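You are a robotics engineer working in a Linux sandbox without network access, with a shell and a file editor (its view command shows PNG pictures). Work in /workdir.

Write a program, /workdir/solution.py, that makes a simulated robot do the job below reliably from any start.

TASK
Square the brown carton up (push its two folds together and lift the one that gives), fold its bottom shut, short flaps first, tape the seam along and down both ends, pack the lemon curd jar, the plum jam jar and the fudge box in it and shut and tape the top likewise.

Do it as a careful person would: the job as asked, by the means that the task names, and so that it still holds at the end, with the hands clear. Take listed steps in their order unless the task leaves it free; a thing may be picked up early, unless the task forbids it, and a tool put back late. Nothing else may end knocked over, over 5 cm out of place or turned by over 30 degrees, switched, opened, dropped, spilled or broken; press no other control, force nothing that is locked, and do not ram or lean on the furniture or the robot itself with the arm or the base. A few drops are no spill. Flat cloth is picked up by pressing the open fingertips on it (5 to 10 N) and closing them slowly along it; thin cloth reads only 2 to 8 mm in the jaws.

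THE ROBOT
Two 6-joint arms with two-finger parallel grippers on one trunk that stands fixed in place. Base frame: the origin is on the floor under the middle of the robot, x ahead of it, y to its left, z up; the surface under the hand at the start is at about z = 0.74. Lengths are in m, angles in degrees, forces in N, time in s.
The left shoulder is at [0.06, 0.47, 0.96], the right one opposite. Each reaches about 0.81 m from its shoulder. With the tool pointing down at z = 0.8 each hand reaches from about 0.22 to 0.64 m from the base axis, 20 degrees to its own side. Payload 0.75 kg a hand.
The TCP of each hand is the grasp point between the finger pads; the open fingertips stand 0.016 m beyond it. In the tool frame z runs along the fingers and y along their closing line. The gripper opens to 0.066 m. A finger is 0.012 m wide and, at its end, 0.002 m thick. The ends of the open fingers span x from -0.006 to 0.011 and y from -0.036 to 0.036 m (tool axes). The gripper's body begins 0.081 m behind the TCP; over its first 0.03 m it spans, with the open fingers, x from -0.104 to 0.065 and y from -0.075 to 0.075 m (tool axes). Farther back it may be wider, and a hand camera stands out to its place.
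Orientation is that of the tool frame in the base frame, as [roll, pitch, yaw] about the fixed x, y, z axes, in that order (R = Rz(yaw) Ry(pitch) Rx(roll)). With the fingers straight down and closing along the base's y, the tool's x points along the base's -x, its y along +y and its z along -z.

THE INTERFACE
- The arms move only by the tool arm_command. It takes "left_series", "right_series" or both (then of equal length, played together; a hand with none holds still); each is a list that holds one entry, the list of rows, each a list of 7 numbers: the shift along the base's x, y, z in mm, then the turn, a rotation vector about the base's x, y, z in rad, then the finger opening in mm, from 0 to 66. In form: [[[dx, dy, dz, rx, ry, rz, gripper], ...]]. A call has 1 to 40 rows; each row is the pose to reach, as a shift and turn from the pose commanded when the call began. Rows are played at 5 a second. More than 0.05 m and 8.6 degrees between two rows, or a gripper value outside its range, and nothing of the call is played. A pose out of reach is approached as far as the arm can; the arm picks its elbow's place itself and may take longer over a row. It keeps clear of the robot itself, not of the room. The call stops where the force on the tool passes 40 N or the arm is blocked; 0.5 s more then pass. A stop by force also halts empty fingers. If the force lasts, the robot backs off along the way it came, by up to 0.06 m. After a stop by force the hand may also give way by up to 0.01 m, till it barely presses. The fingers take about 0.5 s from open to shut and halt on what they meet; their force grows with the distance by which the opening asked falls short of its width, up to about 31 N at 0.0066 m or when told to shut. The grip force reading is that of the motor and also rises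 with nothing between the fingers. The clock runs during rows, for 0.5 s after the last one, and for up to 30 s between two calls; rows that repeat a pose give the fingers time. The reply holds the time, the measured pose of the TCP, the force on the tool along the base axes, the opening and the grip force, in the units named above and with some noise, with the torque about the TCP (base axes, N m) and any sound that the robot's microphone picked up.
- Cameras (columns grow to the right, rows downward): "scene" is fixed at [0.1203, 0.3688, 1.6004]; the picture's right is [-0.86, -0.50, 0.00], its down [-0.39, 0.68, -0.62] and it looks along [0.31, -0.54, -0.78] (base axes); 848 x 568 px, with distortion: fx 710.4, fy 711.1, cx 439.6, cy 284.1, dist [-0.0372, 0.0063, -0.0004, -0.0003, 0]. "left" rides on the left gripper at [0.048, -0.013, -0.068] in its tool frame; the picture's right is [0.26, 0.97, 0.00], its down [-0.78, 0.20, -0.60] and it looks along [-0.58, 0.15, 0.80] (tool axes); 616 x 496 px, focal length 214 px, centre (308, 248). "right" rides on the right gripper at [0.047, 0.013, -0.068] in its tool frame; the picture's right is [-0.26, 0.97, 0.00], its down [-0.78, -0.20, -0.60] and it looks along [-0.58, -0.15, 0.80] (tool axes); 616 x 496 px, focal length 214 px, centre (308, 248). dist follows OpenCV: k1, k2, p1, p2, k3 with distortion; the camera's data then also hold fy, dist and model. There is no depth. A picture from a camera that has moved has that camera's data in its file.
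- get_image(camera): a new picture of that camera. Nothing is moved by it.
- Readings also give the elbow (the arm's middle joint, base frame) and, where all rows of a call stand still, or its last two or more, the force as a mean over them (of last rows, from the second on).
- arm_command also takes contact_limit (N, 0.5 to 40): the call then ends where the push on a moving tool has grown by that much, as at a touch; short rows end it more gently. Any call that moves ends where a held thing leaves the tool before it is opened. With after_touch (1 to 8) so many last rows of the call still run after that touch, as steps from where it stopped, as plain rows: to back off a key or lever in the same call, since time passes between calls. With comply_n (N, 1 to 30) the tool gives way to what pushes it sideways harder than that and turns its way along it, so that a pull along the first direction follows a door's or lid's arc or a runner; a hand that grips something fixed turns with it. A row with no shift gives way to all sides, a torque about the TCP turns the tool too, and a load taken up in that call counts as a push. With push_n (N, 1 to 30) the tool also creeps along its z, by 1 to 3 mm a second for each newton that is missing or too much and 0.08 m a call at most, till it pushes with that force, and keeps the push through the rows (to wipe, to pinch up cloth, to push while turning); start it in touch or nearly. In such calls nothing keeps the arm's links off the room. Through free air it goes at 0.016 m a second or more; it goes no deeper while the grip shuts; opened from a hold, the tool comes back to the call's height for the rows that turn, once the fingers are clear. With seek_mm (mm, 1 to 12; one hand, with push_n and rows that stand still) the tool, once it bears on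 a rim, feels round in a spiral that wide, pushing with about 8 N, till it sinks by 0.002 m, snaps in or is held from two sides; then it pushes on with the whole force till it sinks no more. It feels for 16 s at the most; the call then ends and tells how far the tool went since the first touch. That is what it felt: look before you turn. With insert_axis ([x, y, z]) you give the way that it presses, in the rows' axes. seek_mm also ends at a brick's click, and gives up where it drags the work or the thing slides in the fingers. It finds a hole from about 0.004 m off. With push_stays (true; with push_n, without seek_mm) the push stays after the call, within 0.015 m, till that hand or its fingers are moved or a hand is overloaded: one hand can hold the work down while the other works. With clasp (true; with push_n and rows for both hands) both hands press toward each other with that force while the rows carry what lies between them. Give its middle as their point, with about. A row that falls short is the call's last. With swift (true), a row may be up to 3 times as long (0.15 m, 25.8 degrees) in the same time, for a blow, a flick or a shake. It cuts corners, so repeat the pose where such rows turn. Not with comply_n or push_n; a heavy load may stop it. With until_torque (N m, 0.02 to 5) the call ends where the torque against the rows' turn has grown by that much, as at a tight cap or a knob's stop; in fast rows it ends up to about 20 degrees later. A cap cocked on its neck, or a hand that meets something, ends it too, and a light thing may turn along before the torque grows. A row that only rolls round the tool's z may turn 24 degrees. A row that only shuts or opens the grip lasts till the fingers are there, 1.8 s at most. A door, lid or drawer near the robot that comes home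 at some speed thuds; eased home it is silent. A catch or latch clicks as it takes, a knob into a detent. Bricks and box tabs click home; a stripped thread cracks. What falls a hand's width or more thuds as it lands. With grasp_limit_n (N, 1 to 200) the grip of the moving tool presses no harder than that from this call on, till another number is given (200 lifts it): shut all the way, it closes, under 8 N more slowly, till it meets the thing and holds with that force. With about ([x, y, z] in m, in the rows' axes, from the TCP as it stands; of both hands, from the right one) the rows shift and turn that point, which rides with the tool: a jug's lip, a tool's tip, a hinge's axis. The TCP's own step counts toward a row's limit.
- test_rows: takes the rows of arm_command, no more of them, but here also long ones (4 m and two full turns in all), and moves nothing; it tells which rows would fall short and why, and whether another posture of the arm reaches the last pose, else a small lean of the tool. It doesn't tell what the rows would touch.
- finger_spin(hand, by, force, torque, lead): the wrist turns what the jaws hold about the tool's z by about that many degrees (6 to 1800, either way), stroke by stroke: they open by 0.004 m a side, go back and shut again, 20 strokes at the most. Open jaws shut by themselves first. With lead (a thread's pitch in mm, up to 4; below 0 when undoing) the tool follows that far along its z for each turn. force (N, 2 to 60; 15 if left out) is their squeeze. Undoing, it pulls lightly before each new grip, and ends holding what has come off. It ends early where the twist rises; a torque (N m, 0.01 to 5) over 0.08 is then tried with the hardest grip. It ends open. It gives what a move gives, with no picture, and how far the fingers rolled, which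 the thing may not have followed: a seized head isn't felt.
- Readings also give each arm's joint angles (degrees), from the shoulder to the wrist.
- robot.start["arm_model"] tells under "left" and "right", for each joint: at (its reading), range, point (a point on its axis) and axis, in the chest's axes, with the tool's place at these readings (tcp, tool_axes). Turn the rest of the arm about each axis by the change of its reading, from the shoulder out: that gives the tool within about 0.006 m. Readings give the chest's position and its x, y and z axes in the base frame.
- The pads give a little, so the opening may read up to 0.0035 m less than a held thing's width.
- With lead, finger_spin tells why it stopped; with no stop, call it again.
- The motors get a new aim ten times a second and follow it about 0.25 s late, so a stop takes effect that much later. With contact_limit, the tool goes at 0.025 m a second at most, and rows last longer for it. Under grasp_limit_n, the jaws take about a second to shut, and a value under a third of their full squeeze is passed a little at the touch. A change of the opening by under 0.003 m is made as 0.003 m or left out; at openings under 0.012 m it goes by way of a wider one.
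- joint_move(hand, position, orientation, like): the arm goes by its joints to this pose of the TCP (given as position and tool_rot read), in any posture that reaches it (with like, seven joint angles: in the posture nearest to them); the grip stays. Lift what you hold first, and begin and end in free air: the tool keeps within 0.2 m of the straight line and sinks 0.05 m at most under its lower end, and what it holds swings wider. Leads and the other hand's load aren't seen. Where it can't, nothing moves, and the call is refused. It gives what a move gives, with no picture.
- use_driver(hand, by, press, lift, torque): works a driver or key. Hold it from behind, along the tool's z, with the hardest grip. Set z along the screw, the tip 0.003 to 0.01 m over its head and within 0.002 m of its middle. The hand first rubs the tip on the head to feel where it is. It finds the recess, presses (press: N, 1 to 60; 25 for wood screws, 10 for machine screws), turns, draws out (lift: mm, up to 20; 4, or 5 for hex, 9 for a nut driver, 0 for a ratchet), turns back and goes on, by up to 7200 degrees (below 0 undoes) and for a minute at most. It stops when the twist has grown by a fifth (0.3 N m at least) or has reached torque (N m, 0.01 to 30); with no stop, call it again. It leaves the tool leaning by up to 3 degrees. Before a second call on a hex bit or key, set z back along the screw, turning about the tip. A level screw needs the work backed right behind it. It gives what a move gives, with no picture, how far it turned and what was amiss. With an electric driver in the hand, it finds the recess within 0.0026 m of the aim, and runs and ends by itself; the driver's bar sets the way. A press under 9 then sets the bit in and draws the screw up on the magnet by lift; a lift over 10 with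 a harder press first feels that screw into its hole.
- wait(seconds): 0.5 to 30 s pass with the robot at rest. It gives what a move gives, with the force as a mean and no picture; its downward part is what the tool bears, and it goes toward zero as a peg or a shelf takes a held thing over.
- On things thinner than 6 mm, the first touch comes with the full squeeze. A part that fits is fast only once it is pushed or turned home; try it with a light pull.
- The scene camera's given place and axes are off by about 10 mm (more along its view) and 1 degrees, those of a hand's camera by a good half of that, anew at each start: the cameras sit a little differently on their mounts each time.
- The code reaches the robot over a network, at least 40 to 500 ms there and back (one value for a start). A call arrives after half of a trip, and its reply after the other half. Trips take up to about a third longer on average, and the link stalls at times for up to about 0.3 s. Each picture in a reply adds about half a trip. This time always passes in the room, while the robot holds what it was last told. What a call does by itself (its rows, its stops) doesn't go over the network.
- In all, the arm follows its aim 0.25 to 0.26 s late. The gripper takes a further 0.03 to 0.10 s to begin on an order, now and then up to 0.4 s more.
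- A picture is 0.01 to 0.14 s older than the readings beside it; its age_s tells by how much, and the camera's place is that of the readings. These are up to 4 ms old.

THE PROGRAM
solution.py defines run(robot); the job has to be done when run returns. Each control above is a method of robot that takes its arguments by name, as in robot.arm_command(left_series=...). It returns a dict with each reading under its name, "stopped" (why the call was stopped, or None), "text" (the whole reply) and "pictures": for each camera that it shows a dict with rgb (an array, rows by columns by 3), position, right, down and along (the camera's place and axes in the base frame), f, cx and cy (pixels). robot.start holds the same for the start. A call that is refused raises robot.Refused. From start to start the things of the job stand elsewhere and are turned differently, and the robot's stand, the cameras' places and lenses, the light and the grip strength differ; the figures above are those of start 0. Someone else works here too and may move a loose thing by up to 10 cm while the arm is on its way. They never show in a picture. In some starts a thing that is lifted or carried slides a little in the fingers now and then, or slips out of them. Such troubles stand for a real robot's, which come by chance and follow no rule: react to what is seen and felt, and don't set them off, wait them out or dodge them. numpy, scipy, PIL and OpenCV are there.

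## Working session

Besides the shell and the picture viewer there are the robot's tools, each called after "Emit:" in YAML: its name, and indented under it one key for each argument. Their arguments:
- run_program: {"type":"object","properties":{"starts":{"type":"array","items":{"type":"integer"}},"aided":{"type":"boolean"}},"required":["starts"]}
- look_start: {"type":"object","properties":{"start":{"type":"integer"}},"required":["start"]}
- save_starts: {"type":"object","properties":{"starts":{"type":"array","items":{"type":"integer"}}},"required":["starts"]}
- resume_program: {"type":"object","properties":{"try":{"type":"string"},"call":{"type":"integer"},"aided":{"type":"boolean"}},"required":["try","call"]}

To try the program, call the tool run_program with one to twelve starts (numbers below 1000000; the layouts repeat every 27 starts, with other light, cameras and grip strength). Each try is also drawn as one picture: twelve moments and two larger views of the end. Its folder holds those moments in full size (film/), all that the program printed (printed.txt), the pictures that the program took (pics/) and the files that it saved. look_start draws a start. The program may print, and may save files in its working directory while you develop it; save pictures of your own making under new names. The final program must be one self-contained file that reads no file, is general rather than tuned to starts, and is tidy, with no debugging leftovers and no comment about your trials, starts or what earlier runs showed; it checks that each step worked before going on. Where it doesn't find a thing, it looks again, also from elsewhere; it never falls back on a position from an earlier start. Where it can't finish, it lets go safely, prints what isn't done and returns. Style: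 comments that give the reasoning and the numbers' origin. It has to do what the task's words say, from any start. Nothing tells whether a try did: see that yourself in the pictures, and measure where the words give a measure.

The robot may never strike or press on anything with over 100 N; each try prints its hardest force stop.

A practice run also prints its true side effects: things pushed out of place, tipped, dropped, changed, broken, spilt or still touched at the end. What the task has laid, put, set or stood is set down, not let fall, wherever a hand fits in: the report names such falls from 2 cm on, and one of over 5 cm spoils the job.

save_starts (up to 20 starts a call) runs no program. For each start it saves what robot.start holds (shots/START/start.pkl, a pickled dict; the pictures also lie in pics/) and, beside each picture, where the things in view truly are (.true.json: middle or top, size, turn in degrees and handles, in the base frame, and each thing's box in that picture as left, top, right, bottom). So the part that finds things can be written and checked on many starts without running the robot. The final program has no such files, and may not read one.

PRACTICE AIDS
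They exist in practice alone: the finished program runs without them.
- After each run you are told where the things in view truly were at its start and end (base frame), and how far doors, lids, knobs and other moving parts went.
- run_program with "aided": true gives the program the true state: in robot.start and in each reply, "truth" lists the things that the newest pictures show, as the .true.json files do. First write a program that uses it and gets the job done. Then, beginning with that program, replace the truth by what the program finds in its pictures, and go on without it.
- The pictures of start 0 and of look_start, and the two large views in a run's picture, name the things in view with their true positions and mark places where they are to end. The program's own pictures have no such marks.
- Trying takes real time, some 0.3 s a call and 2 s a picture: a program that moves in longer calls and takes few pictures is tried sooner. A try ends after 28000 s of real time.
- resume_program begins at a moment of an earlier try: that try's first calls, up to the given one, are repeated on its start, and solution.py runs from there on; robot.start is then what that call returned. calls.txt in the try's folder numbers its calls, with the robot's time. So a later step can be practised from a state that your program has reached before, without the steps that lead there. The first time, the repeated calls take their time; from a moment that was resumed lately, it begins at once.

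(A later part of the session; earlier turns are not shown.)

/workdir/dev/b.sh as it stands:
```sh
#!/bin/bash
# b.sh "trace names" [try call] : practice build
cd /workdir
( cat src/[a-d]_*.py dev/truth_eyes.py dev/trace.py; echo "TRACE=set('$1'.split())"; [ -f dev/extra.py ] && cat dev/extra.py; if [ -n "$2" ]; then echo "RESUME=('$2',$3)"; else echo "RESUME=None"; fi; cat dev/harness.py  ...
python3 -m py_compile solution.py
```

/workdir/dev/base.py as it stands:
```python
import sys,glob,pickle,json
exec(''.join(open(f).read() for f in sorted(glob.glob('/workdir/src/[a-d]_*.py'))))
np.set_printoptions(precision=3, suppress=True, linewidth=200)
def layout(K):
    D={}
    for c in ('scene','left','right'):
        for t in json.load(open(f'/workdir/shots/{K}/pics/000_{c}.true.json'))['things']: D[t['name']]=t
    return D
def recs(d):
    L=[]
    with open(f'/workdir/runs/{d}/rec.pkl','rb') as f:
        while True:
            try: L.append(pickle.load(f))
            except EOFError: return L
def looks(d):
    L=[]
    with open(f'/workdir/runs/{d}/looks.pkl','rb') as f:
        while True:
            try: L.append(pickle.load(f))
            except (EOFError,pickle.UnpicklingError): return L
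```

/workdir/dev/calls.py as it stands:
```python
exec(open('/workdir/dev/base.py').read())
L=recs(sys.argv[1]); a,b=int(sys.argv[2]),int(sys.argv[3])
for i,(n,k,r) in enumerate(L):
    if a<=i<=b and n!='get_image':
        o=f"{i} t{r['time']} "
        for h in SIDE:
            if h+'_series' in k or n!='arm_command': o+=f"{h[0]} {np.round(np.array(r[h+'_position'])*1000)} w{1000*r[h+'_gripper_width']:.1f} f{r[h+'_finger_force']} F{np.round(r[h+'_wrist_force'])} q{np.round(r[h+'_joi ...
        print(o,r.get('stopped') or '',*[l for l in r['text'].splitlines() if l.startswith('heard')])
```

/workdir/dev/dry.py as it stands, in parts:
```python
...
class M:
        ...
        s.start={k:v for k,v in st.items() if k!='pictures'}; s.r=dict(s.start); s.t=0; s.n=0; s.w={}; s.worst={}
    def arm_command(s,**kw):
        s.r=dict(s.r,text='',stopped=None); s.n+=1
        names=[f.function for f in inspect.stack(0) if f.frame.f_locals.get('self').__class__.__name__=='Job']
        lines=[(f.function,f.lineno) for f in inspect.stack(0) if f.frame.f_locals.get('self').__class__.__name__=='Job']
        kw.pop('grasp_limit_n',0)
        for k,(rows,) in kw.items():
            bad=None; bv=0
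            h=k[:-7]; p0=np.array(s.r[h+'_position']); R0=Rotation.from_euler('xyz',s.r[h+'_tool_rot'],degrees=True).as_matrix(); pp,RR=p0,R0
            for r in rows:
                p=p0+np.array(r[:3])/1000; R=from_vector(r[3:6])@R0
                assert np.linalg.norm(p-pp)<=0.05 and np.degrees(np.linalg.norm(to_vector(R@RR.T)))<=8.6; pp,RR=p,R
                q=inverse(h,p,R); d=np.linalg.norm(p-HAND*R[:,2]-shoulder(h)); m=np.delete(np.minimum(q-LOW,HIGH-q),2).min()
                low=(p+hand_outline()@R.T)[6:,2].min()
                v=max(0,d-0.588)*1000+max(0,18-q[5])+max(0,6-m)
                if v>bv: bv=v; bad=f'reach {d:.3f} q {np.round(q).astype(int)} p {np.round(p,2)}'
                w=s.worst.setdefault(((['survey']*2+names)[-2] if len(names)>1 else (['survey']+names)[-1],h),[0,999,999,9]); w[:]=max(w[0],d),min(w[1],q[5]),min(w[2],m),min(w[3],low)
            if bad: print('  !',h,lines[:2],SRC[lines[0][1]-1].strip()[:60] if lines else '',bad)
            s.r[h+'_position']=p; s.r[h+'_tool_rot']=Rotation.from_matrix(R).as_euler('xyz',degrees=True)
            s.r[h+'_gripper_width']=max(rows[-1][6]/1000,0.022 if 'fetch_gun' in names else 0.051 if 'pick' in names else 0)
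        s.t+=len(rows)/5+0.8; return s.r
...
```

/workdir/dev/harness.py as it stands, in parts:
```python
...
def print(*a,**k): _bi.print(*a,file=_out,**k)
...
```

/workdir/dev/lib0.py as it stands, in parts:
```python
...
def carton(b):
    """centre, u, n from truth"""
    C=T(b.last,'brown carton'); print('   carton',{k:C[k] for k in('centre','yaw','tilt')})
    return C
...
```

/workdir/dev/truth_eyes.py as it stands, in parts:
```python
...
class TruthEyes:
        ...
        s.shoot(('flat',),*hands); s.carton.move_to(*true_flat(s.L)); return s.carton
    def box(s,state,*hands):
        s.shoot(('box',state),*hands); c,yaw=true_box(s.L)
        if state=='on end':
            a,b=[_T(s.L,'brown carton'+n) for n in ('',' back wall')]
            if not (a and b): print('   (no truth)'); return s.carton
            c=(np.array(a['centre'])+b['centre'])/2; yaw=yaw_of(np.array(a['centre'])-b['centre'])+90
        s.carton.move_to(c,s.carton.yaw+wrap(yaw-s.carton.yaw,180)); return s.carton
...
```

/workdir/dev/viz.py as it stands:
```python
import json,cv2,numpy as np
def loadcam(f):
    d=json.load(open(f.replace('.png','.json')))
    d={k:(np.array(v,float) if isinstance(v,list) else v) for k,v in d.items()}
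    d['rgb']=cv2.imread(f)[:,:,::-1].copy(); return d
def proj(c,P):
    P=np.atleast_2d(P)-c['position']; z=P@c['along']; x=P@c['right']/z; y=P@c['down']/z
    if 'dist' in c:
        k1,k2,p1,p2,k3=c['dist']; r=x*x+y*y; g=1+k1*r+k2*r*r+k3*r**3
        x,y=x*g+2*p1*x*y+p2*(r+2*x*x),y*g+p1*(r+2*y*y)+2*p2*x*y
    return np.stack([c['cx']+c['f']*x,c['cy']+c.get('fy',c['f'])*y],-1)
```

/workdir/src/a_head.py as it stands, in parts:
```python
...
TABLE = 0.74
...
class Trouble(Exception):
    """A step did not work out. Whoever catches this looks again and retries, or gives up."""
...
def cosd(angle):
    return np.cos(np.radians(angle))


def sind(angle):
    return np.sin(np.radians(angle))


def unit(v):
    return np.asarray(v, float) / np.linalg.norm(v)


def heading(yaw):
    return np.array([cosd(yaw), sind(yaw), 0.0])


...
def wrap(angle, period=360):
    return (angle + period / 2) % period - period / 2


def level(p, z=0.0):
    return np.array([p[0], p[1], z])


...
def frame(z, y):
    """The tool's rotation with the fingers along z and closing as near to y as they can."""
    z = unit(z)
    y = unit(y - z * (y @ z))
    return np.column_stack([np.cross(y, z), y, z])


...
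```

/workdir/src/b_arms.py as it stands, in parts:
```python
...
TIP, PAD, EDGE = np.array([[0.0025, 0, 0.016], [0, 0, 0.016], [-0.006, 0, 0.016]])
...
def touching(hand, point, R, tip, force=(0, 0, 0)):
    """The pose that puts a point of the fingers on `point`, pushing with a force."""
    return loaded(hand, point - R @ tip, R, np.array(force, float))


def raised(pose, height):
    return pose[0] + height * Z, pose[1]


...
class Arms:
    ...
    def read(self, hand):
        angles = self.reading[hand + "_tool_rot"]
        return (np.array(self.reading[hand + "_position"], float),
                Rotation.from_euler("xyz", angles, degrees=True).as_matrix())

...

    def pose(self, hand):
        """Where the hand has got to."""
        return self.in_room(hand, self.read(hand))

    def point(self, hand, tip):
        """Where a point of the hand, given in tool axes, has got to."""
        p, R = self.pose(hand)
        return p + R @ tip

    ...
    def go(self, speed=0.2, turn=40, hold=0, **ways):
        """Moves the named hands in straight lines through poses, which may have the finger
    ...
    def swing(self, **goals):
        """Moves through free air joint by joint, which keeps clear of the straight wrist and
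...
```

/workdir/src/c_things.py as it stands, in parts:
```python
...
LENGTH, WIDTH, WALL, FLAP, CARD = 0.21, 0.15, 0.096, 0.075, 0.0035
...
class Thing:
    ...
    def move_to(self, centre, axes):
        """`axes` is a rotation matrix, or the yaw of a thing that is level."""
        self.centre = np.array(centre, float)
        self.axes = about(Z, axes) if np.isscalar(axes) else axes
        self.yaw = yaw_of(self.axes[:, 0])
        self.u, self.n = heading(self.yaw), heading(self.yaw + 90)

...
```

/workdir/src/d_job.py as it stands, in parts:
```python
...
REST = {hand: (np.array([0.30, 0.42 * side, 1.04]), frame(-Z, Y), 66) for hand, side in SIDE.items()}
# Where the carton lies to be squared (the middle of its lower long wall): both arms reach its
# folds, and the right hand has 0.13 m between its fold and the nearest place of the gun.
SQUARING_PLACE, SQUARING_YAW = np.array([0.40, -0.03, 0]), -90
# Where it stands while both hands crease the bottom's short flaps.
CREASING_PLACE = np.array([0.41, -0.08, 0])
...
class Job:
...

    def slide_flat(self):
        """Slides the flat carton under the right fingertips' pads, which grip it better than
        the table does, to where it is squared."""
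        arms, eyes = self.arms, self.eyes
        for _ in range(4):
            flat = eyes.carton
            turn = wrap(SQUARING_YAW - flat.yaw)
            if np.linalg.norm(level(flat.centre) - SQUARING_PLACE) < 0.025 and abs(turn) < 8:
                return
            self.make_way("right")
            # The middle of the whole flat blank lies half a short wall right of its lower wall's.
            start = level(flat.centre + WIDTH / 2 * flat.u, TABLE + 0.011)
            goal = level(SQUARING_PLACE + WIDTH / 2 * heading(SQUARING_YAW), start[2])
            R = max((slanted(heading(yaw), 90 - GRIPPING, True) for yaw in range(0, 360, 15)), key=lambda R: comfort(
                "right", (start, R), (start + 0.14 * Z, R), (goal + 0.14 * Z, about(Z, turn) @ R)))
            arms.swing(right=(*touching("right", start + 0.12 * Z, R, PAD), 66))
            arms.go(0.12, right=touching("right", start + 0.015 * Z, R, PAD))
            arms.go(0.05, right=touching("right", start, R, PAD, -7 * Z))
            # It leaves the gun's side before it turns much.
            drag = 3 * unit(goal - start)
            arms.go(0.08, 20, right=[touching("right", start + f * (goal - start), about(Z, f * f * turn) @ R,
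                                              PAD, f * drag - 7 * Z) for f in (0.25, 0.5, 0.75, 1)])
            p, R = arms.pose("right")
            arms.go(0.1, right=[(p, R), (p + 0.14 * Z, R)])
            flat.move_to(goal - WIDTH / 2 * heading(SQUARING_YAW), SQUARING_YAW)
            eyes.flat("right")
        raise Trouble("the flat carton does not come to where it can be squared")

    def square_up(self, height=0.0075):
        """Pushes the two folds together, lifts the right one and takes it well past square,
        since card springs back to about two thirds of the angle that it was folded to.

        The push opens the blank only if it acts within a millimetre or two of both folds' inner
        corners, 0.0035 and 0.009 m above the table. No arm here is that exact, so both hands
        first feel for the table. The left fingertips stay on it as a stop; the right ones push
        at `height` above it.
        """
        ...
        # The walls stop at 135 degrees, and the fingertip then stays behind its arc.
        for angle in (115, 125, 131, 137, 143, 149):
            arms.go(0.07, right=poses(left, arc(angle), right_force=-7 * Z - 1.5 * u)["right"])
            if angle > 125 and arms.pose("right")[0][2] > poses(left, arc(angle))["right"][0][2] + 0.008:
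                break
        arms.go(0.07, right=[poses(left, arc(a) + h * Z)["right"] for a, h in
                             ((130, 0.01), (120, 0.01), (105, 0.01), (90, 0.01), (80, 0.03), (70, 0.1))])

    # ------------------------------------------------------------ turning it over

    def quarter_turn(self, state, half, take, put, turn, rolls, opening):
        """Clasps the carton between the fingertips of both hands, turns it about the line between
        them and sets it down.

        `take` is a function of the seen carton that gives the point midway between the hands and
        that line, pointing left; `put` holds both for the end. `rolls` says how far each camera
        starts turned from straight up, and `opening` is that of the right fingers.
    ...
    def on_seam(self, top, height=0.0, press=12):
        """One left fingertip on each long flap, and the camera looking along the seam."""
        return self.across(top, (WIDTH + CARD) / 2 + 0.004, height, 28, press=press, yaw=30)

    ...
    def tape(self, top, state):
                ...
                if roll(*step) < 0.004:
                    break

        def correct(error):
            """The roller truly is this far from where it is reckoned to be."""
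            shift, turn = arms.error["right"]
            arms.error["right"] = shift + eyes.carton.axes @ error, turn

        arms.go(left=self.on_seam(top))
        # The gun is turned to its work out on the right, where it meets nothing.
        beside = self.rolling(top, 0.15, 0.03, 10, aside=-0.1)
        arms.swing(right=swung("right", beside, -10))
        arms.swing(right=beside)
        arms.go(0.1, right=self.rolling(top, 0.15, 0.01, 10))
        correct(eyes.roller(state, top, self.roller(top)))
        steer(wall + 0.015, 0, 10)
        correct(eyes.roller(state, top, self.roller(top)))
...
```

```bash
cd /workdir && python3 - <<'E'
import json,glob,pickle,numpy as np
for K in range(27):
    D={}
    for c in ('scene','left','right'):
        j=json.load(open(f'shots/{K}/pics/000_{c}.true.json'))
        for t in (j.get('things',j) if isinstance(j,dict) else j): D[t['name']]=t
    for f in glob.glob(f'runs/054_start{K}/looks.pkl'):
        for t in pickle.load(open(f,'rb'))['truth']: D[t['name']]=t
    g=D.get('red tape gun'); ys=[D[n]['centre'][1] for n in D if 'jar' in n or 'fudge' in n]; c=D.get('brown carton')
    print(K,'gun',g and (g['centre'][:2],g['yaw'],g['size']),'leftmost',max(ys),'carton',c and (c['centre'][:2],c['yaw']))
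for n in D: print(n,D[n].get('size'))
E
cat dev/top.py; ls v | head -80
```

```text
0 gun ([0.502, -0.51], -12.0, [0.307, 0.125, 0.058]) leftmost 0.211 carton ([0.396, -0.131], -110.0)
1 gun ([0.464, -0.499], 31.0, [0.307, 0.125, 0.058]) leftmost 0.192 carton ([0.43, -0.069], -94.0)
2 gun ([0.479, -0.612], -5.0, [0.307, 0.125, 0.058]) leftmost 0.104 carton ([0.448, -0.247], -100.0)
3 gun ([0.468, -0.609], -2.0, [0.307, 0.125, 0.058]) leftmost 0.05 carton ([0.51, -0.272], -95.0)
4 gun ([0.422, -0.47], 20.0, [0.307, 0.125, 0.058]) leftmost 0.229 carton ([0.341, -0.131], -44.0)
5 gun ([0.46, -0.53], 28.0, [0.307, 0.125, 0.058]) leftmost 0.118 carton ([0.428, -0.176], -57.0)
6 gun ([0.521, -0.475], 23.0, [0.307, 0.125, 0.058]) leftmost 0.114 carton ([0.387, -0.139], -61.0)
7 gun ([0.44, -0.456], 10.0, [0.307, 0.125, 0.058]) leftmost 0.26 carton ([0.416, -0.055], -90.0)
8 gun ([0.501, -0.562], 28.0, [0.307, 0.125, 0.058]) leftmost 0.107 carton ([0.401, -0.157], -90.0)
9 gun ([0.455, -0.553], -8.0, [0.307, 0.125, 0.058]) leftmost 0.159 carton ([0.395, -0.143], -77.0)
10 gun ([0.413, -0.504], 3.0, [0.307, 0.125, 0.058]) leftmost 0.232 carton ([0.302, -0.083], -58.0)
11 gun ([0.549, -0.487], -13.0, [0.307, 0.125, 0.058]) leftmost 0.223 carton ([0.494, -0.057], -88.0)
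12 gun None leftmost 0.171 carton ([0.416, -0.105], -90.0)
13 gun ([0.478, -0.551], 15.0, [0.307, 0.125, 0.058]) leftmost 0.077 carton ([0.472, -0.096], -91.0)
14 gun None leftmost 0.179 carton ([0.439, -0.082], -60.0)
15 gun None leftmost 0.172 carton ([0.458, -0.095], -125.0)
16 gun None leftmost 0.211 carton ([0.483, -0.08], -82.0)
17 gun ([0.453, -0.507], 19.0, [0.307, 0.125, 0.058]) leftmost 0.16 carton ([0.365, -0.152], -105.0)
18 gun None leftmost 0.158 carton ([0.348, -0.078], -97.0)
19 gun None leftmost 0.056 carton ([0.516, -0.228], -96.0)
20 gun None leftmost 0.166 carton ([0.425, -0.115], -84.0)
21 gun None leftmost 0.045 carton ([0.511, -0.148], -100.0)
22 gun None leftmost 0.176 carton ([0.409, -0.076], -75.0)
23 gun None leftmost 0.204 carton ([0.398, -0.055], -103.0)
24 gun ([0.46, -0.494], 10.0, [0.307, 0.125, 0.058]) leftmost 0.168 carton ([0.366, -0.131], -92.0)
25 gun ([0.437, -0.631], 30.0, [0.307, 0.125, 0.058]) leftmost 0.051 carton ([0.414, -0.262], -43.0)
26 gun ([0.44, -0.506], 10.0, [0.307, 0.125, 0.058]) leftmost 0.218 carton None
lemon curd jar [0.053, 0.053, 0.064]
brown carton inside [0.198, 0.138]
plum jam jar [0.053, 0.053, 0.064]
fudge box [0.09, 0.05, 0.035]
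brown carton back wall None
brown carton back bottom flap None
brown carton right wall None
brown carton back top flap None
brown carton right bottom flap None
brown carton left wall None
brown carton front bottom flap None
brown carton right top flap None
brown carton left bottom flap None
brown carton front top flap None
brown carton left top flap None
red tape gun [0.307, 0.125, 0.058]
import sys,json,cv2,numpy as np; sys.path.insert(0,'/workdir/dev')
from viz import *
def top(c,z=0.74,x0=0.1,x1=0.9,y0=-0.75,y1=0.45,res=0.004):
    xs=np.arange(x1,x0,-res); ys=np.arange(y1,y0,-res)
    X,Y=np.meshgrid(xs,ys,indexing='ij'); P=np.stack([X,Y,np.full_like(X,z)],-1).reshape(-1,3)
    uv=proj(c,P).reshape(*X.shape,2).astype(np.float32); uv[((P-c['position'])@c['along']).reshape(X.shape)<0.02]=-1
    return cv2.remap(c['rgb'][:,:,::-1],uv[...,0],uv[...,1],cv2.INTER_LINEAR)
if __name__=='__main__':
    T=[]
    for s in range(27):
        im=top(loadcam(f'shots/{s}/pics/000_scene.png')).copy()
        for x in (0.2,0.3): r=int((0.9-x)/0.004); im[r,::4]=(0,255,255)
        im[::4,int(0.45/0.004)]=(0,255,255)
        cv2.putText(im,str(s),(3,15),0,0.5,(0,255,0),1); T.append(im)
    T+=[T[0]*0]*3
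    cv2.imwrite('v/a.png',np.vstack([np.hstack(T[i:i+5]) for i in range(0,30,5)]))
a.png
b.png
leaf.png
```

```bash
cd /workdir && python3 - <<'E'
s=open('src/d_job.py').read()
def rep(a,b,new):
    global s
    i=s.index(a); j=s.index(b,i); s=s[:i]+new+s[j:]
rep('# Where the carton lies to be squared','# Where it stands while both','')
rep('    def slide_flat','        for _ in range(4):\n            flat','''    def slide_flat(self):
        """Slides the flat carton under the right fingertips' pads, which grip it better than
        the table does, to where it is squared: lying across, with both folds in reach, the left
        one on the table and the right one 0.14 m from the gun's roll, which the hand needs."""
        arms, eyes = self.arms, self.eyes
        place = np.array([0.40, max(-0.035, eyes.gun.centre[1] + 0.475), 0])
''')
s=s.replace('wrap(SQUARING_YAW - flat.yaw)','wrap(-90 - flat.yaw)').replace('level(flat.centre) - SQUARING_PLACE) < 0.025','level(flat.centre) - place) < 0.02')
s=s.replace('level(SQUARING_PLACE + WIDTH / 2 * heading(SQUARING_YAW), start[2])','level(place - WIDTH / 2 * Y, start[2])').replace('flat.move_to(goal - WIDTH / 2 * heading(SQUARING_YAW), SQUARING_YAW)','flat.move_to(place, -90)')
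rep('    def square_up','    # ------------------------------------------------------------ turning it over','''    def square_up(self, opening=11):
        """Pushes the two folds together, lifts the right one and takes it well past square,
        since card springs back to about two thirds of the angle that it was folded to.

        The push opens the blank only if it acts within a millimetre or two of both folds' inner
        corners, 0.0035 and 0.009 m above the table. No arm here is that exact, so the table sets
        the heights: the shut left fingertips rest on it, and so does the lower right one, while
        the upper one pushes from a height that the `opening` gives.
        """
        arms, eyes = self.arms, self.eyes

        def stop(point, force=0 * Z):
            return (*touching("left", point, frame(eyes.carton.u * sind(38) - Z * cosd(38), -Z), TIP, force), 0)

        def pusher(point, force=0 * Z, gap=opening, lean=38):
            """The pose that has the upper right fingertip's outer edge at a point."""
            R = frame(-eyes.carton.u * sind(lean) - Z * cosd(lean), Z)
            return (*touching("right", point, R, TIP + (gap / 2000 + 0.002) * Y, force), gap)

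        def beside_folds():
            flat = eyes.carton
            middle = level(flat.centre, TABLE + 0.0012)
            return flat.u, middle - (LENGTH / 2 + 0.014) * flat.u, middle + (LENGTH / 2 + WIDTH + 0.014) * flat.u

        u, left, right = beside_folds()
        arms.swing(left=stop(left + 0.1 * Z), right=pusher(right + 0.1 * Z, gap=0))
        eyes.flat("left", "right")
        u, left, right = beside_folds()
        right += 0.0012 * Z
        arms.go(0.12, left=stop(left + 0.02 * Z), right=pusher(right + 0.02 * Z, gap=0))
        arms.go(0.04, left=stop(left, -5 * Z), right=pusher(right, -4 * Z, 0))
        for hand, pose in (("left", stop(left)), ("right", pusher(right, gap=0))):
            arms.correct(hand, (pose[0][2] - arms.pose(hand)[0][2]) * Z)

        # The shut right fingertips slide the blank against the left ones, keeping off the table.
        right, lead = level(right, TABLE + 0.009), 0.004
        for way, push in ((0, 0), (0.012, 0), (0.025, 2)):
            for _ in range(4):
                arms.go(0.04, right=raised(pusher(right - way * u, -push * u, 0), lead))
                miss = right[2] - arms.point("right", TIP + 0.002 * Y)[2]
                if abs(miss) < 0.0015:
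                    break
                lead += 1.5 * miss
        left, right = arms.point("left", TIP), level(arms.point("right", TIP + 0.002 * Y), right[2])
        hinge = level(right - WIDTH * u, TABLE + CARD)
        arms.go(0.04, hold=3, right=pusher(right, -2 * u - 4 * Z))

        def arc(angle):
            return hinge + WIDTH * (u * cosd(angle) + Z * sind(angle))

        def pushing(*steps, press=0):
            arms.go(0.05, left=[stop(left, push * u - 3 * Z) for _, push in steps],
                    right=[pusher(arc(angle), push * unit(left - arc(angle)) - press * Z) for angle, push in steps])
            return np.linalg.norm(arms.point("left", TIP) - arms.point("right", TIP))

        # The blank gives at 10 to 20 N; below that it only tips up whole. Opened by 30 degrees,
        # its folds are 0.012 m nearer each other.
        span = pushing((2, 16), press=3)
        if not any(pushing((10, push), (20, push), (30, push - 4)) < span - 0.006 for push in (18, 26)):
            raise Trouble("the flat carton does not open")
        # The push that holds the fold on the fingertip falls as the carton opens.
        pushing((45, 6), (60, 5), (75, 4), (86, 3))

        def astride(angle, push, press, height=0.0):
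            """The right fingertips either side of the fold: one presses the carton onto the table,
            so that it does not slide, and the other one pushes its wall over."""
            return pusher(arc(angle) - 0.026 * u + (CARD + 0.001 + height) * Z, -push * u - press * Z,
                          40, 38 - 0.4 * max(0, angle - 90))
        arms.go(0.05, left=stop(left, 2 * u - 2 * Z), right=[astride(86, 2, 0, 0.004), astride(86, 2, 7)])
        arms.go(0.12, left=[stop(left + away) for away in
                            (0.01 * Z - 0.02 * u, 0.1 * Z - 0.04 * u, 0.22 * Z - 0.15 * u)])
        arms.go(0.07, right=[astride(angle, 2, 8) for angle in (95, 105, 115, 125)])
        # The walls stop at 135 degrees, and the fingertips then stay behind their arc.
        for angle in (132, 139, 146):
            arms.go(0.07, right=astride(angle, 1, 8))
            if arms.pose("right")[0][2] > astride(angle, 0, 0)[0][2] + 0.008:
                break
        arms.go(0.07, right=[astride(angle, 0, 0, height) for angle, height in
                             ((130, 0.005), (120, 0.005), (105, 0.01), (90, 0.02), (80, 0.04), (70, 0.1))])

''')
rep('''        def correct(error):''','''        arms.go(left=self.on_seam(top))''','''        def correct(error):
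            arms.correct("right", eyes.carton.axes @ error)

''')
open('src/d_job.py','w').write(s)
s=open('src/b_arms.py').read()
s=s.replace('''    def pose(self, hand):''','''    def correct(self, hand, miss):
        """Takes note that the hand truly is this far from where it was reckoned to be."""
        shift, turn = self.error[hand]
        self.error[hand] = shift + miss, turn

    def pose(self, hand):''')
open('src/b_arms.py','w').write(s)
t=open('dev/truth_eyes.py').read()
t=t.replace("    def box(s,state,*hands):\n","    def box(s,state,*hands):\n        for h in hands: s.arms.error[h]=(np.zeros(3),np.eye(3))\n")
open('dev/truth_eyes.py','w').write(t)
E
sed -i 's/^    def arm_command(s,\*\*kw):/    def arm_command(s,**kw):/' dev/dry.py; python3 dev/dry.py all 7 | grep -E '!|TROUB|square'; grep -n "lemon\|plum" runs/069_start3/out.txt | tail -5;  python3 dev/calls.py 069_start3 44 56; bash dev/b.sh "$(cat dev/tr)"
```

```text
  ! right [('shut_long_flaps', 849), ('shut_bottom', 873)] arms.go(0.06, left=[self.across(top, s, height, 35, push, pr reach 0.331 q [ 46   8   0 125  53  18  20] p [ 0.33 -0.12  0.89]
  ! left [('quarter_turn', 711), ('stand_upright', 742)] arms.go(0.04, **turned(1, -0.006)) reach 0.539 q [  38   65    0   66   92   76 -110] p [ 0.39 -0.03  0.81]
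  ! left [('quarter_turn', 712), ('stand_upright', 742)] arms.go(0.06, **together([turned(1, 0, half, 0), turned(1, 0 reach 0.538 q [  37   65    0   66   92   76 -110] p [ 0.4  -0.02  0.81]
    ('square_up', 'left') reach 0.400 q6 34 margin 31 low 0.723
    ('square_up', 'right') reach 0.584 q6 38 margin 11 low 0.729
14:[48] t=67.7 look ('good', 'plum jam jar') 
15:      plum jam jar [0.503, 0.044, 0.772] -117.0 0
16:[51] t=69.4 look ('good', 'plum jam jar') 
17:      plum jam jar [0.556, -0.027, 0.772] -113.0 0
35:<run_path>.Trouble: the fingers missed the plum jam jar
46 t67.7 r [500.  40. 878.] w65.5 f0.0 F[-8. -9.  2.] q[50 47  0 60 -5 34  8]  
49 t69.4 r [503.  41. 828.] w65.5 f0.1 F[1. 2. 2.] q[50 52  0 62 -7 27 10]  
52 t72.4 r [548. -21. 813.] w65.5 f0.1 F[ 8.  8. -1.] q[42 51  0 66  7 24 -9]  
53 t73.5 r [556. -35. 814.] w65.5 f0.2 F[ 4.  4. -5.] q[ 40  50   0  66   7  26 -10]  
54 t74.7 r [562. -30. 812.] w65.5 f0.0 F[-4. -2. 10.] q[ 40  51   0  66   9  22 -13]  
55 t75.9 r [565. -23. 812.] w65.3 f0.2 F[-4. -4. 17.] q[ 41  52   0  66   9  19 -13]  
56 t77.8 r [564. -20. 808.] w0.0 f19.1 F[ 1.  0. 16.] q[ 41  52   0  66   9  18 -12]  
```

Emit:
run_program:
  starts: [11,4,7,0]
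  aided: true

```text
start 11: the program ran to its end; ended at 612 s after 432 calls; force stops 0; side effects: gift carton back top is still touched; gift carton front top is still touched; gift gun is still touched; picture: runs/070_start11/film.png
truly, at the start (base frame, m): brown carton middle [0.494, -0.057, 0.742], turned -88.0 degrees; lemon curd jar middle [0.336, 0.157, 0.772], turned 67.0 degrees; brown carton inside top [0.452, -0.058, 0.818], turned -88.0 degrees; plum jam jar middle [0.69, 0.217, 0.772], turned 40.0 degrees; fudge box middle [0.558, 0.223, 0.757], turned 90.0 degrees; brown carton left bottom flap middle [0.411, -0.029, 0.748], turned to 0.0 degrees (shut 90.0, open 0.0); brown carton front bottom flap middle [0.408, -0.06, 0.742], turned to 0.0 degrees (shut 90.0, open 0.0); brown carton back bottom flap middle [0.413, -0.209, 0.751], turned to 0.0 degrees (shut 90.0, open 0.0); brown carton left wall middle [0.493, -0.027, 0.748], turned to 2.0 degrees (shut 90.0, open 0.0); brown carton right bottom flap middle [0.418, -0.239, 0.744], turned to -0.0 degrees (shut 90.0, open 0.0); brown carton back wall middle [0.499, -0.207, 0.751], turned to 178.0 degrees (shut 90.0, open 0.0); brown carton left top flap middle [0.576, -0.024, 0.748], turned to 0.0 degrees (shut 90.0, open 0.0); brown carton right wall middle [0.5, -0.237, 0.744], turned to 2.0 degrees (shut 90.0, open 0.0); brown carton front top flap middle [0.581, -0.054, 0.742], turned to 0.0 degrees (shut 90.0, open 0.0); brown carton back top flap middle [0.586, -0.204, 0.751], turned to 0.0 degrees (shut 90.0, open 0.0)
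truly, at the end (base frame, m): brown carton middle [0.341, -0.149, 0.79], turned 152.0 degrees; brown carton right top flap middle [0.314, -0.046, 0.834], turned to 90.0 degrees (shut 90.0, open 0.0); brown carton back top flap middle [0.389, -0.044, 0.838], turned to 90.3 degrees (shut 90.0, open 0.0); brown carton front top flap middle [0.359, -0.115, 0.838], turned to 90.3 degrees (shut 90.0, open 0.0); brown carton right wall middle [0.279, -0.03, 0.79], turned to 87.5 degrees (shut 90.0, open 0.0); red tape gun middle [0.437, -0.109, 1.002], turned -15.0 degrees; brown carton back wall middle [0.407, -0.01, 0.79], turned to 92.5 degrees (shut 90.0, open 0.0); brown carton left top flap middle [0.434, -0.113, 0.831], turned to 95.0 degrees (shut 90.0, open 0.0); brown carton front bottom flap middle [0.359, -0.115, 0.742], turned to 90.0 degrees (shut 90.0, open 0.0); brown carton left wall middle [0.468, -0.13, 0.79], turned to 87.5 degrees (shut 90.0, open 0.0)
truly, parts that move: brown carton left bottom flap turns from 90 (shut) to 0 (open) degrees: 0 at the start, 0 to 167.4 on the way, 89.7 at the end; brown carton front bottom flap turns from 90 (shut) to 0 (open) degrees: 0 at the start, -2.3 to 90.4 on the way, 90 at the end; brown carton back bottom flap turns from 90 (shut) to 0 (open) degrees: 0 at the start, 0 to 90.4 on the way, 90 at the end; brown carton left wall turns from 90 (shut) to 0 (open) degrees: 2 at the start, 2 to 135.1 on the way, 87.5 at the end; brown carton right bottom flap turns from 90 (shut) to 0 (open) degrees: -0 at the start, -0 to 167.1 on the way, 89.7 at the end; brown carton back wall turns from 90 (shut) to 0 (open) degrees: 178 at the start, 45 to 178 on the way, 92.5 at the end; brown carton left top flap turns from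 90 (shut) to 0 (open) degrees: 0 at the start, 0 to 167.8 on the way, 95 at the end; brown carton right wall turns from 90 (shut) to 0 (open) degrees: 2 at the start, 2 to 135.1 on the way, 87.5 at the end
<run_path>.Trouble: a pose was out of reach

start 4: the program ran to its end; ended at 660 s after 458 calls; force stops 0; side effects: none; picture: runs/070_start4/film.png
truly, at the start (base frame, m): brown carton middle [0.341, -0.131, 0.742], turned -44.0 degrees; lemon curd jar middle [0.315, 0.182, 0.772], turned -136.0 degrees; brown carton inside top [0.312, -0.161, 0.818], turned -44.0 degrees; plum jam jar middle [0.387, 0.087, 0.772], turned 77.0 degrees; fudge box middle [0.463, 0.229, 0.757], turned 36.0 degrees; brown carton left wall middle [0.319, -0.11, 0.748], turned to 2.0 degrees (shut 90.0, open 0.0); brown carton left bottom flap middle [0.262, -0.169, 0.748], turned to 0.0 degrees (shut 90.0, open 0.0); brown carton left top flap middle [0.377, -0.051, 0.748], turned to 0.0 degrees (shut 90.0, open 0.0); brown carton front bottom flap middle [0.281, -0.193, 0.742], turned to 0.0 degrees (shut 90.0, open 0.0); brown carton front top flap middle [0.401, -0.069, 0.742], turned to 0.0 degrees (shut 90.0, open 0.0); brown carton back wall middle [0.449, -0.235, 0.751], turned to 178.0 degrees (shut 90.0, open 0.0); brown carton back bottom flap middle [0.389, -0.297, 0.751], turned to 0.0 degrees (shut 90.0, open 0.0); brown carton back top flap middle [0.509, -0.173, 0.751], turned to 0.0 degrees (shut 90.0, open 0.0); red tape gun middle [0.422, -0.47, 0.769], turned 20.0 degrees
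truly, at the end (base frame, m): brown carton middle [0.353, -0.149, 0.79], turned 150.0 degrees; red tape gun middle [0.426, -0.48, 0.769], turned 17.0 degrees; brown carton front top flap middle [0.372, -0.116, 0.838], turned to 90.2 degrees (shut 90.0, open 0.0); brown carton left top flap middle [0.448, -0.117, 0.83], turned to 96.3 degrees (shut 90.0, open 0.0); brown carton left wall middle [0.481, -0.135, 0.79], turned to 87.4 degrees (shut 90.0, open 0.0); brown carton back top flap middle [0.406, -0.046, 0.838], turned to 90.3 degrees (shut 90.0, open 0.0)
truly, parts that move: brown carton left wall turns from 90 (shut) to 0 (open) degrees: 2 at the start, 2 to 135.1 on the way, 87.4 at the end; brown carton left bottom flap turns from 90 (shut) to 0 (open) degrees: 0 at the start, 0 to 169.1 on the way, 94.1 at the end; brown carton left top flap turns from 90 (shut) to 0 (open) degrees: 0 at the start, 0 to 168.3 on the way, 96.3 at the end; brown carton front bottom flap turns from 90 (shut) to 0 (open) degrees: 0 at the start, -3.7 to 90.5 on the way, 90 at the end; brown carton front top flap turns from 90 (shut) to 0 (open) degrees: 0 at the start, -58.5 to 90.3 on the way, 90.2 at the end; brown carton back wall turns from 90 (shut) to 0 (open) degrees: 178 at the start, 45 to 178 on the way, 92.6 at the end; brown carton back bottom flap turns from 90 (shut) to 0 (open) degrees: 0 at the start, 0 to 90.5 on the way, 90 at the end; brown carton back top flap turns from 90 (shut) to 0 (open) degrees: 0 at the start, -50.9 to 90.3 on the way, 90.3 at the end

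start 7: the program ran to its end; ended at 95 s after 75 calls; force stops 1, the hardest at 40 N; side effects: none; picture: runs/070_start7/film.png
truly, at the start (base frame, m): brown carton middle [0.416, -0.055, 0.742], turned -90.0 degrees; lemon curd jar middle [0.281, 0.205, 0.772], turned 79.0 degrees; brown carton inside top [0.374, -0.055, 0.818], turned -90.0 degrees; plum jam jar middle [0.365, 0.097, 0.772], turned 18.0 degrees; fudge box middle [0.46, 0.26, 0.757], turned -24.0 degrees; brown carton left bottom flap middle [0.334, -0.025, 0.748], turned to 0.0 degrees (shut 90.0, open 0.0); brown carton front bottom flap middle [0.33, -0.055, 0.742], turned to 0.0 degrees (shut 90.0, open 0.0); brown carton back bottom flap middle [0.33, -0.205, 0.751], turned to 0.0 degrees (shut 90.0, open 0.0); brown carton left wall middle [0.416, -0.025, 0.748], turned to 2.0 degrees (shut 90.0, open 0.0); brown carton back wall middle [0.416, -0.205, 0.751], turned to 178.0 degrees (shut 90.0, open 0.0); brown carton left top flap middle [0.498, -0.025, 0.748], turned to 0.0 degrees (shut 90.0, open 0.0); brown carton front top flap middle [0.502, -0.055, 0.742], turned to 0.0 degrees (shut 90.0, open 0.0); brown carton back top flap middle [0.502, -0.205, 0.751], turned to 0.0 degrees (shut 90.0, open 0.0)
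truly, at the end (base frame, m): brown carton middle [0.416, -0.055, 0.742], turned -90.0 degrees; lemon curd jar middle [0.472, -0.659, 0.772], turned -74.0 degrees; brown carton inside top [0.374, -0.055, 0.818], turned -90.0 degrees; plum jam jar middle [0.367, -0.765, 0.772], turned -133.0 degrees; fudge box middle [0.329, 0.107, 0.757], turned -76.0 degrees; brown carton left bottom flap middle [0.334, -0.025, 0.748], turned to 0.0 degrees (shut 90.0, open 0.0); brown carton left wall middle [0.416, -0.025, 0.748], turned to 2.0 degrees (shut 90.0, open 0.0); brown carton front bottom flap middle [0.33, -0.055, 0.742], turned to 0.0 degrees (shut 90.0, open 0.0); brown carton left top flap middle [0.498, -0.025, 0.748], turned to 0.0 degrees (shut 90.0, open 0.0); brown carton front top flap middle [0.502, -0.055, 0.742], turned to 0.0 degrees (shut 90.0, open 0.0); brown carton back bottom flap middle [0.33, -0.205, 0.751], turned to 0.0 degrees (shut 90.0, open 0.0); brown carton back wall middle [0.416, -0.205, 0.751], turned to 178.0 degrees (shut 90.0, open 0.0); brown carton back top flap middle [0.502, -0.205, 0.751], turned to 0.0 degrees (shut 90.0, open 0.0)
truly, parts that move: brown carton left bottom flap turns from 90 (shut) to 0 (open) degrees: 0 at the start, 0 to 0 on the way, 0 at the end; brown carton front bottom flap turns from 90 (shut) to 0 (open) degrees: 0 at the start, 0 to 0 on the way, 0 at the end; brown carton back bottom flap turns from 90 (shut) to 0 (open) degrees: 0 at the start, 0 to 0 on the way, 0 at the end; brown carton left wall turns from 90 (shut) to 0 (open) degrees: 2 at the start, 2 to 2 on the way, 2 at the end; brown carton back wall turns from 90 (shut) to 0 (open) degrees: 178 at the start, 178 to 178 on the way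, 178 at the end; brown carton left top flap turns from 90 (shut) to 0 (open) degrees: 0 at the start, 0 to 0 on the way, 0 at the end; brown carton front top flap turns from 90 (shut) to 0 (open) degrees: 0 at the start, 0 to 0 on the way, 0 at the end; brown carton back top flap turns from 90 (shut) to 0 (open) degrees: 0 at the start, 0 to 0 on the way, 0 at the end
<run_path>.Trouble: stopped in row 1 (right hand): the force on the tool passed its limit at 40 N (the readings are from after the stop); the commanded pose is now the measured one

start 0: the program ran to its end; ended at 166 s after 126 calls; force stops 0; side effects: gift carton is still touched; gift carton right is still touched; picture: runs/070_start0/film.png
truly, at the start (base frame, m): brown carton middle [0.396, -0.131, 0.742], turned -110.0 degrees; lemon curd jar middle [0.314, 0.042, 0.772], turned 162.0 degrees; brown carton inside top [0.356, -0.117, 0.818], turned -110.0 degrees; plum jam jar middle [0.558, 0.129, 0.772], turned -64.0 degrees; fudge box middle [0.434, 0.211, 0.757], turned -163.0 degrees; brown carton left bottom flap middle [0.329, -0.075, 0.748], turned to 0.0 degrees (shut 90.0, open 0.0); brown carton left wall middle [0.406, -0.103, 0.748], turned to 2.0 degrees (shut 90.0, open 0.0); brown carton front bottom flap middle [0.315, -0.102, 0.742], turned to 0.0 degrees (shut 90.0, open 0.0); brown carton back bottom flap middle [0.264, -0.243, 0.751], turned to 0.0 degrees (shut 90.0, open 0.0); brown carton back wall middle [0.345, -0.272, 0.751], turned to 178.0 degrees (shut 90.0, open 0.0); brown carton left top flap middle [0.484, -0.131, 0.748], turned to 0.0 degrees (shut 90.0, open 0.0); brown carton front top flap middle [0.477, -0.16, 0.742],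 turned to 0.0 degrees (shut 90.0, open 0.0); brown carton back top flap middle [0.426, -0.301, 0.751], turned to 0.0 degrees (shut 90.0, open 0.0)
truly, at the end (base frame, m): brown carton middle [0.406, -0.02, 0.761], turned -93.0 degrees; lemon curd jar middle [0.359, -0.827, 0.772], turned 44.0 degrees; brown carton inside top [0.367, -0.005, 0.838], turned -93.0 degrees; plum jam jar middle [0.47, -0.714, 0.772], turned -179.0 degrees; fudge box middle [0.356, -0.713, 0.757], turned 42.0 degrees; brown carton right wall middle [0.396, -0.197, 0.793], turned to 2.0 degrees (shut 90.0, open 0.0); brown carton left wall middle [0.408, 0.011, 0.763], turned to 2.0 degrees (shut 90.0, open 0.0); brown carton left bottom flap middle [0.326, 0.016, 0.765], turned to 0.0 degrees (shut 90.0, open 0.0); brown carton back wall middle [0.398, -0.166, 0.795], turned to 178.0 degrees (shut 90.0, open 0.0); brown carton right bottom flap middle [0.314, -0.192, 0.795], turned to -0.0 degrees (shut 90.0, open 0.0); brown carton right top flap middle [0.478, -0.202, 0.791], turned to 0.1 degrees (shut 90.0, open 0.0); brown carton left top flap middle [0.49, 0.005, 0.761], turned to 0.0 degrees (shut 90.0, open 0.0); brown carton front bottom flap middle [0.32, -0.015, 0.764], turned to 0.1 degrees (shut 90.0, open 0.0); brown carton back bottom flap middle [0.312, -0.161, 0.797], turned to 0.0 degrees (shut 90.0, open 0.0); brown carton back top flap middle [0.484, -0.172, 0.793], turned to 0.0 degrees (shut 90.0, open 0.0); brown carton front top flap middle [0.492, -0.026, 0.759], turned to 0.1 degrees (shut 90.0, open 0.0)
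truly, parts that move: brown carton left bottom flap turns from 90 (shut) to 0 (open) degrees: 0 at the start, 0 to 0 on the way, 0 at the end; brown carton left wall turns from 90 (shut) to 0 (open) degrees: 2 at the start, 2 to 2 on the way, 2 at the end; brown carton front bottom flap turns from 90 (shut) to 0 (open) degrees: 0 at the start, 0 to 0.1 on the way, 0.1 at the end; brown carton back bottom flap turns from 90 (shut) to 0 (open) degrees: 0 at the start, 0 to 0 on the way, 0 at the end; brown carton back wall turns from 90 (shut) to 0 (open) degrees: 178 at the start, 178 to 178 on the way, 178 at the end; brown carton left top flap turns from 90 (shut) to 0 (open) degrees: 0 at the start, 0 to 0 on the way, 0 at the end; brown carton front top flap turns from 90 (shut) to 0 (open) degrees: 0 at the start, 0 to 0.1 on the way, 0.1 at the end; brown carton back top flap turns from 90 (shut) to 0 (open) degrees: 0 at the start, 0 to 0 on the way, 0 at the end
<run_path>.Trouble: the flat carton does not open
```

View /workdir/runs/070_start4/film.png

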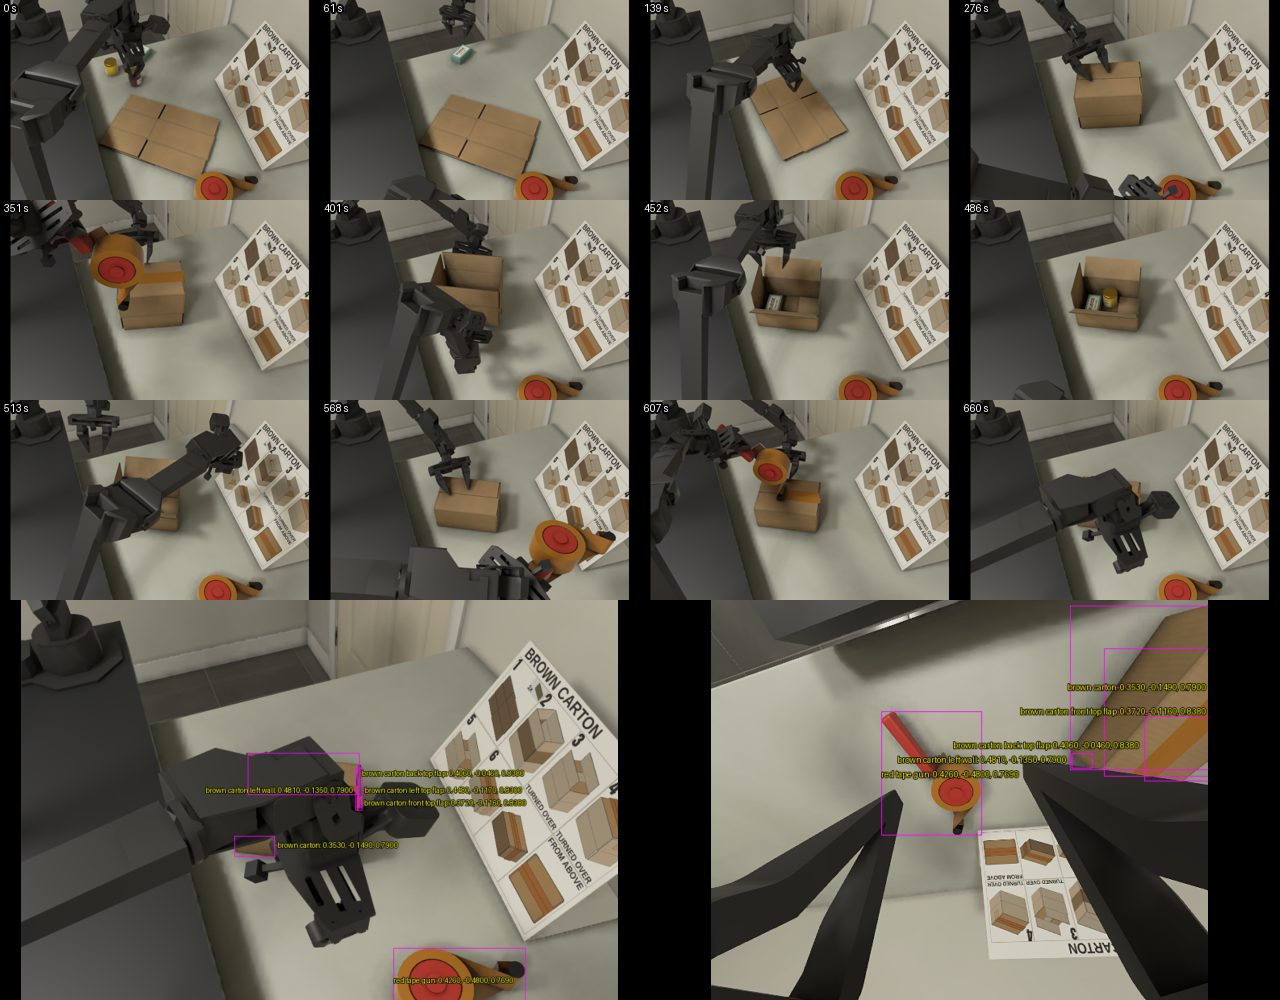

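```bash
cd /workdir && for s in 0 4; do echo == $s; grep -E "square_up|pushing" runs/070_start$s/out.txt | grep '^\[' | cut -c1-170 | sed 's/square_up//; s/  C\[/ C[/' | tail -n +3 | head -22; done; grep -E "TROUBLE" runs/070_start{7,11}/out.txt | cut -c1-200; python3 dev/calls.py 070_start7 68 75
```

```text
== 0
[117] :623 l [403  96 750] e[-1  0  7] F[-1  2  5] w0 r [ 392 -319  754] e[-5 -1  5] F[-2  0  4] w0 C[0.403, -0.037, 0.742] y-91 t0 lw=2 
[118] :631 r [ 394 -319  760] e[-7 -2 -4] F[ 1  1 -6] w0 C[0.403, -0.037, 0.742] y-91 t0 lw=2 
[119] :631 r [ 392 -308  761] e[-9 -2 -3] F[ 1  0 -3] w0 C[0.403, -0.037, 0.742] y-91 t0 lw=2 
[120] :631 r [ 390 -291  762] e[-10  -3  -3] F[-1 -1 -3] w0 C[0.403, -0.026, 0.742] y-91 t0 lw=2 
[121] :631 r [ 393 -290  763] e[-7 -2  2] F[-3  0  1] w0 C[0.403, -0.026, 0.742] y-91 t0 lw=2 
[122] :631 r [ 394 -290  761] e[-6 -2  4] F[-5 -2  3] w0 C[0.403, -0.026, 0.743] y-91 t1 lw=2 
[123] :638 r [ 388 -292  757] e[-2  0  4] F[4 0 0] w11 C[0.406, -0.027, 0.744] y-93 t1 lw=2 
[124] :650 l [390  85 754] e[17 22 -7] F[5 7 0] w0 r [ 382 -282  758] e[  4 -19  -1] F[  1 -10   0] w12 C[0.406, -0.024, 0.743] y-94 t1 lw=2 
[125] :651 l [390  87 754] e[13 19 -5] F[1 9 0] w0 r [ 386 -276  821] e[  7 -28  -7] F[  0 -14  -3] w13 C[0.407, -0.021, 0.762] y-93 t9 lw=2 
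[126] :651 l [390  87 754] e[ 28  37 -12] F[ 1 19 -2] w0 r [ 385 -275  821] e[ 14 -41  -9] F[ -1 -22  -2] w13 C[0.406, -0.02, 0.761] y-93 t9 lw=2 
== 4
[106] :623 l [384 131 753] e[1 0 9] F[-1  1  8] w0 r [ 423 -280  755] e[-4  2  7] F[-5 -2  9] w0 C[0.398, -0.002, 0.742] y-84 t0 lw=2 
[107] :631 r [ 422 -281  758] e[-8 -1 -6] F[ 1  1 -6] w0 C[0.398, -0.002, 0.742] y-84 t0 lw=2 
[108] :631 r [ 422 -282  762] e[-7 -1 -6] F[ 0  0 -4] w0 C[0.398, -0.002, 0.742] y-84 t0 lw=2 
[109] :631 r [ 422 -282  762] e[-7 -1 -3] F[ 2  0 -2] w0 C[0.398, -0.002, 0.742] y-84 t0 lw=2 
[110] :631 r [ 424 -281  762] e[-6 -1 -1] F[ 1  0 -1] w0 C[0.398, -0.002, 0.742] y-84 t0 lw=2 
[111] :631 r [ 423 -270  762] e[-6 -1  2] F[-2  0  1] w0 C[0.398, -0.002, 0.742] y-84 t0 lw=2 
[112] :631 r [ 424 -270  762] e[-5 -1  5] F[-3 -1  4] w0 C[0.398, -0.002, 0.742] y-84 t0 lw=2 
[113] :631 r [ 420 -253  762] e[-5 -3  4] F[-4 -1  2] w0 C[0.396, 0.01, 0.742] y-84 t0 lw=2 
[114] :638 r [ 415 -255  758] e[0 0 6] F[2 0 2] w11 C[0.396, 0.014, 0.742] y-85 t0 lw=2 
[115] :650 l [379 127 754] e[16 25 -8] F[ 5 10 -2] w0 r [ 411 -248  759] e[ 13 -26   1] F[  0 -13   2] w9 C[0.395, 0.02, 0.742] y-85 t0 lw=2 
[116] :651 l [378 127 754] e[12 21 -6] F[ 1  9 -3] w0 r [ 409 -233  821] e[ 11 -26  -6] F[  0 -10   0] w10 C[0.393, 0.019, 0.742] y-85 t0 lw=28 
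[117] :654 l [377 128 754] e[-1  1  3] F[2 0 2] w0 r [ 400 -120  900] e[-1 -6  1] F[-5 -6  1] w11 C[0.395, 0.018, 0.743] y-84 t1 lw=84 
[118] :661 l [377 128 754] e[-3  0  2] F[0 0 1] w0 r [ 405 -114  890] e[  8 -10   8] F[-5 -9 10] w40 C[0.399, 0.004, 0.743] y-84 t1 lw=97 
[119] :662 l [364 279 969] e[-4 -1 -5] F[ 0  0 -5] w0 C[0.399, 0.004, 0.742] y-84 t1 lw=98 
[120] :664 r [386 -14 855] e[ 0 -5  0] F[-5 -6  2] w40 C[0.388, 0.017, 0.742] y-84 t0 lw=134 
[121] :667 r [389  -1 854] e[ 3 -3 10] F[ -6 -10   8] w40 C[0.392, 0.029, 0.742] y-84 t0 lw=135 
[122] :667 r [394  14 854] e[10 -1 23] F[ -6 -11  16] w40 C[0.397, 0.044, 0.742] y-83 t0 lw=135 
[123] :667 r [398  26 855] e[15 -1 37] F[ -8 -16  24] w40 C[0.4, 0.055, 0.742] y-83 t0 lw=135 
[124] :670 r [ 407 -145  977] e[ -2   0 -11] F[ 1  0 -4] w40 C[0.391, 0.038, 0.742] y-82 t0 lw=87 
runs/070_start7/out.txt:[75] TROUBLE in ['pick', 'move_good', 'clear_goods'] 468 stopped in row 1 (right hand): the force on the tool passed its limit at 40 N (the readings are from after the stop); t
runs/070_start11/out.txt:[432] TROUBLE in ['roll', 'tape', 'work'] 1036 a pose was out of reach
69 t90.5 r [327. 104. 805.] w66.0 f0.2 F[2. 2. 2.] q[ 58  56   0  54  28  52 -60]  
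72 t91.8 r [327. 104. 792.] w66.0 f0.2 F[ -7. -11.   2.] q[ 58  57   0  54  28  52 -60]  
73 t92.6 r [329. 107. 797.] w66.0 f0.0 F[ -8. -12.   2.] q[ 58  58   0  52  28  53 -60]  
74 t93.8 r [328. 107. 770.] w66.0 f0.4 F[-10. -19.  14.] q[ 58  60   0  52  29  51 -62]  
75 t95.0 r [329. 107. 770.] w66.0 f0.0 F[-5. -8.  1.] q[ 58  61   0  51  30  52 -62]  stopped in row 1 (right hand): the force on the tool passed its limit at 40 N (the readings are from after the stop); the commanded pose is now the measured one
```

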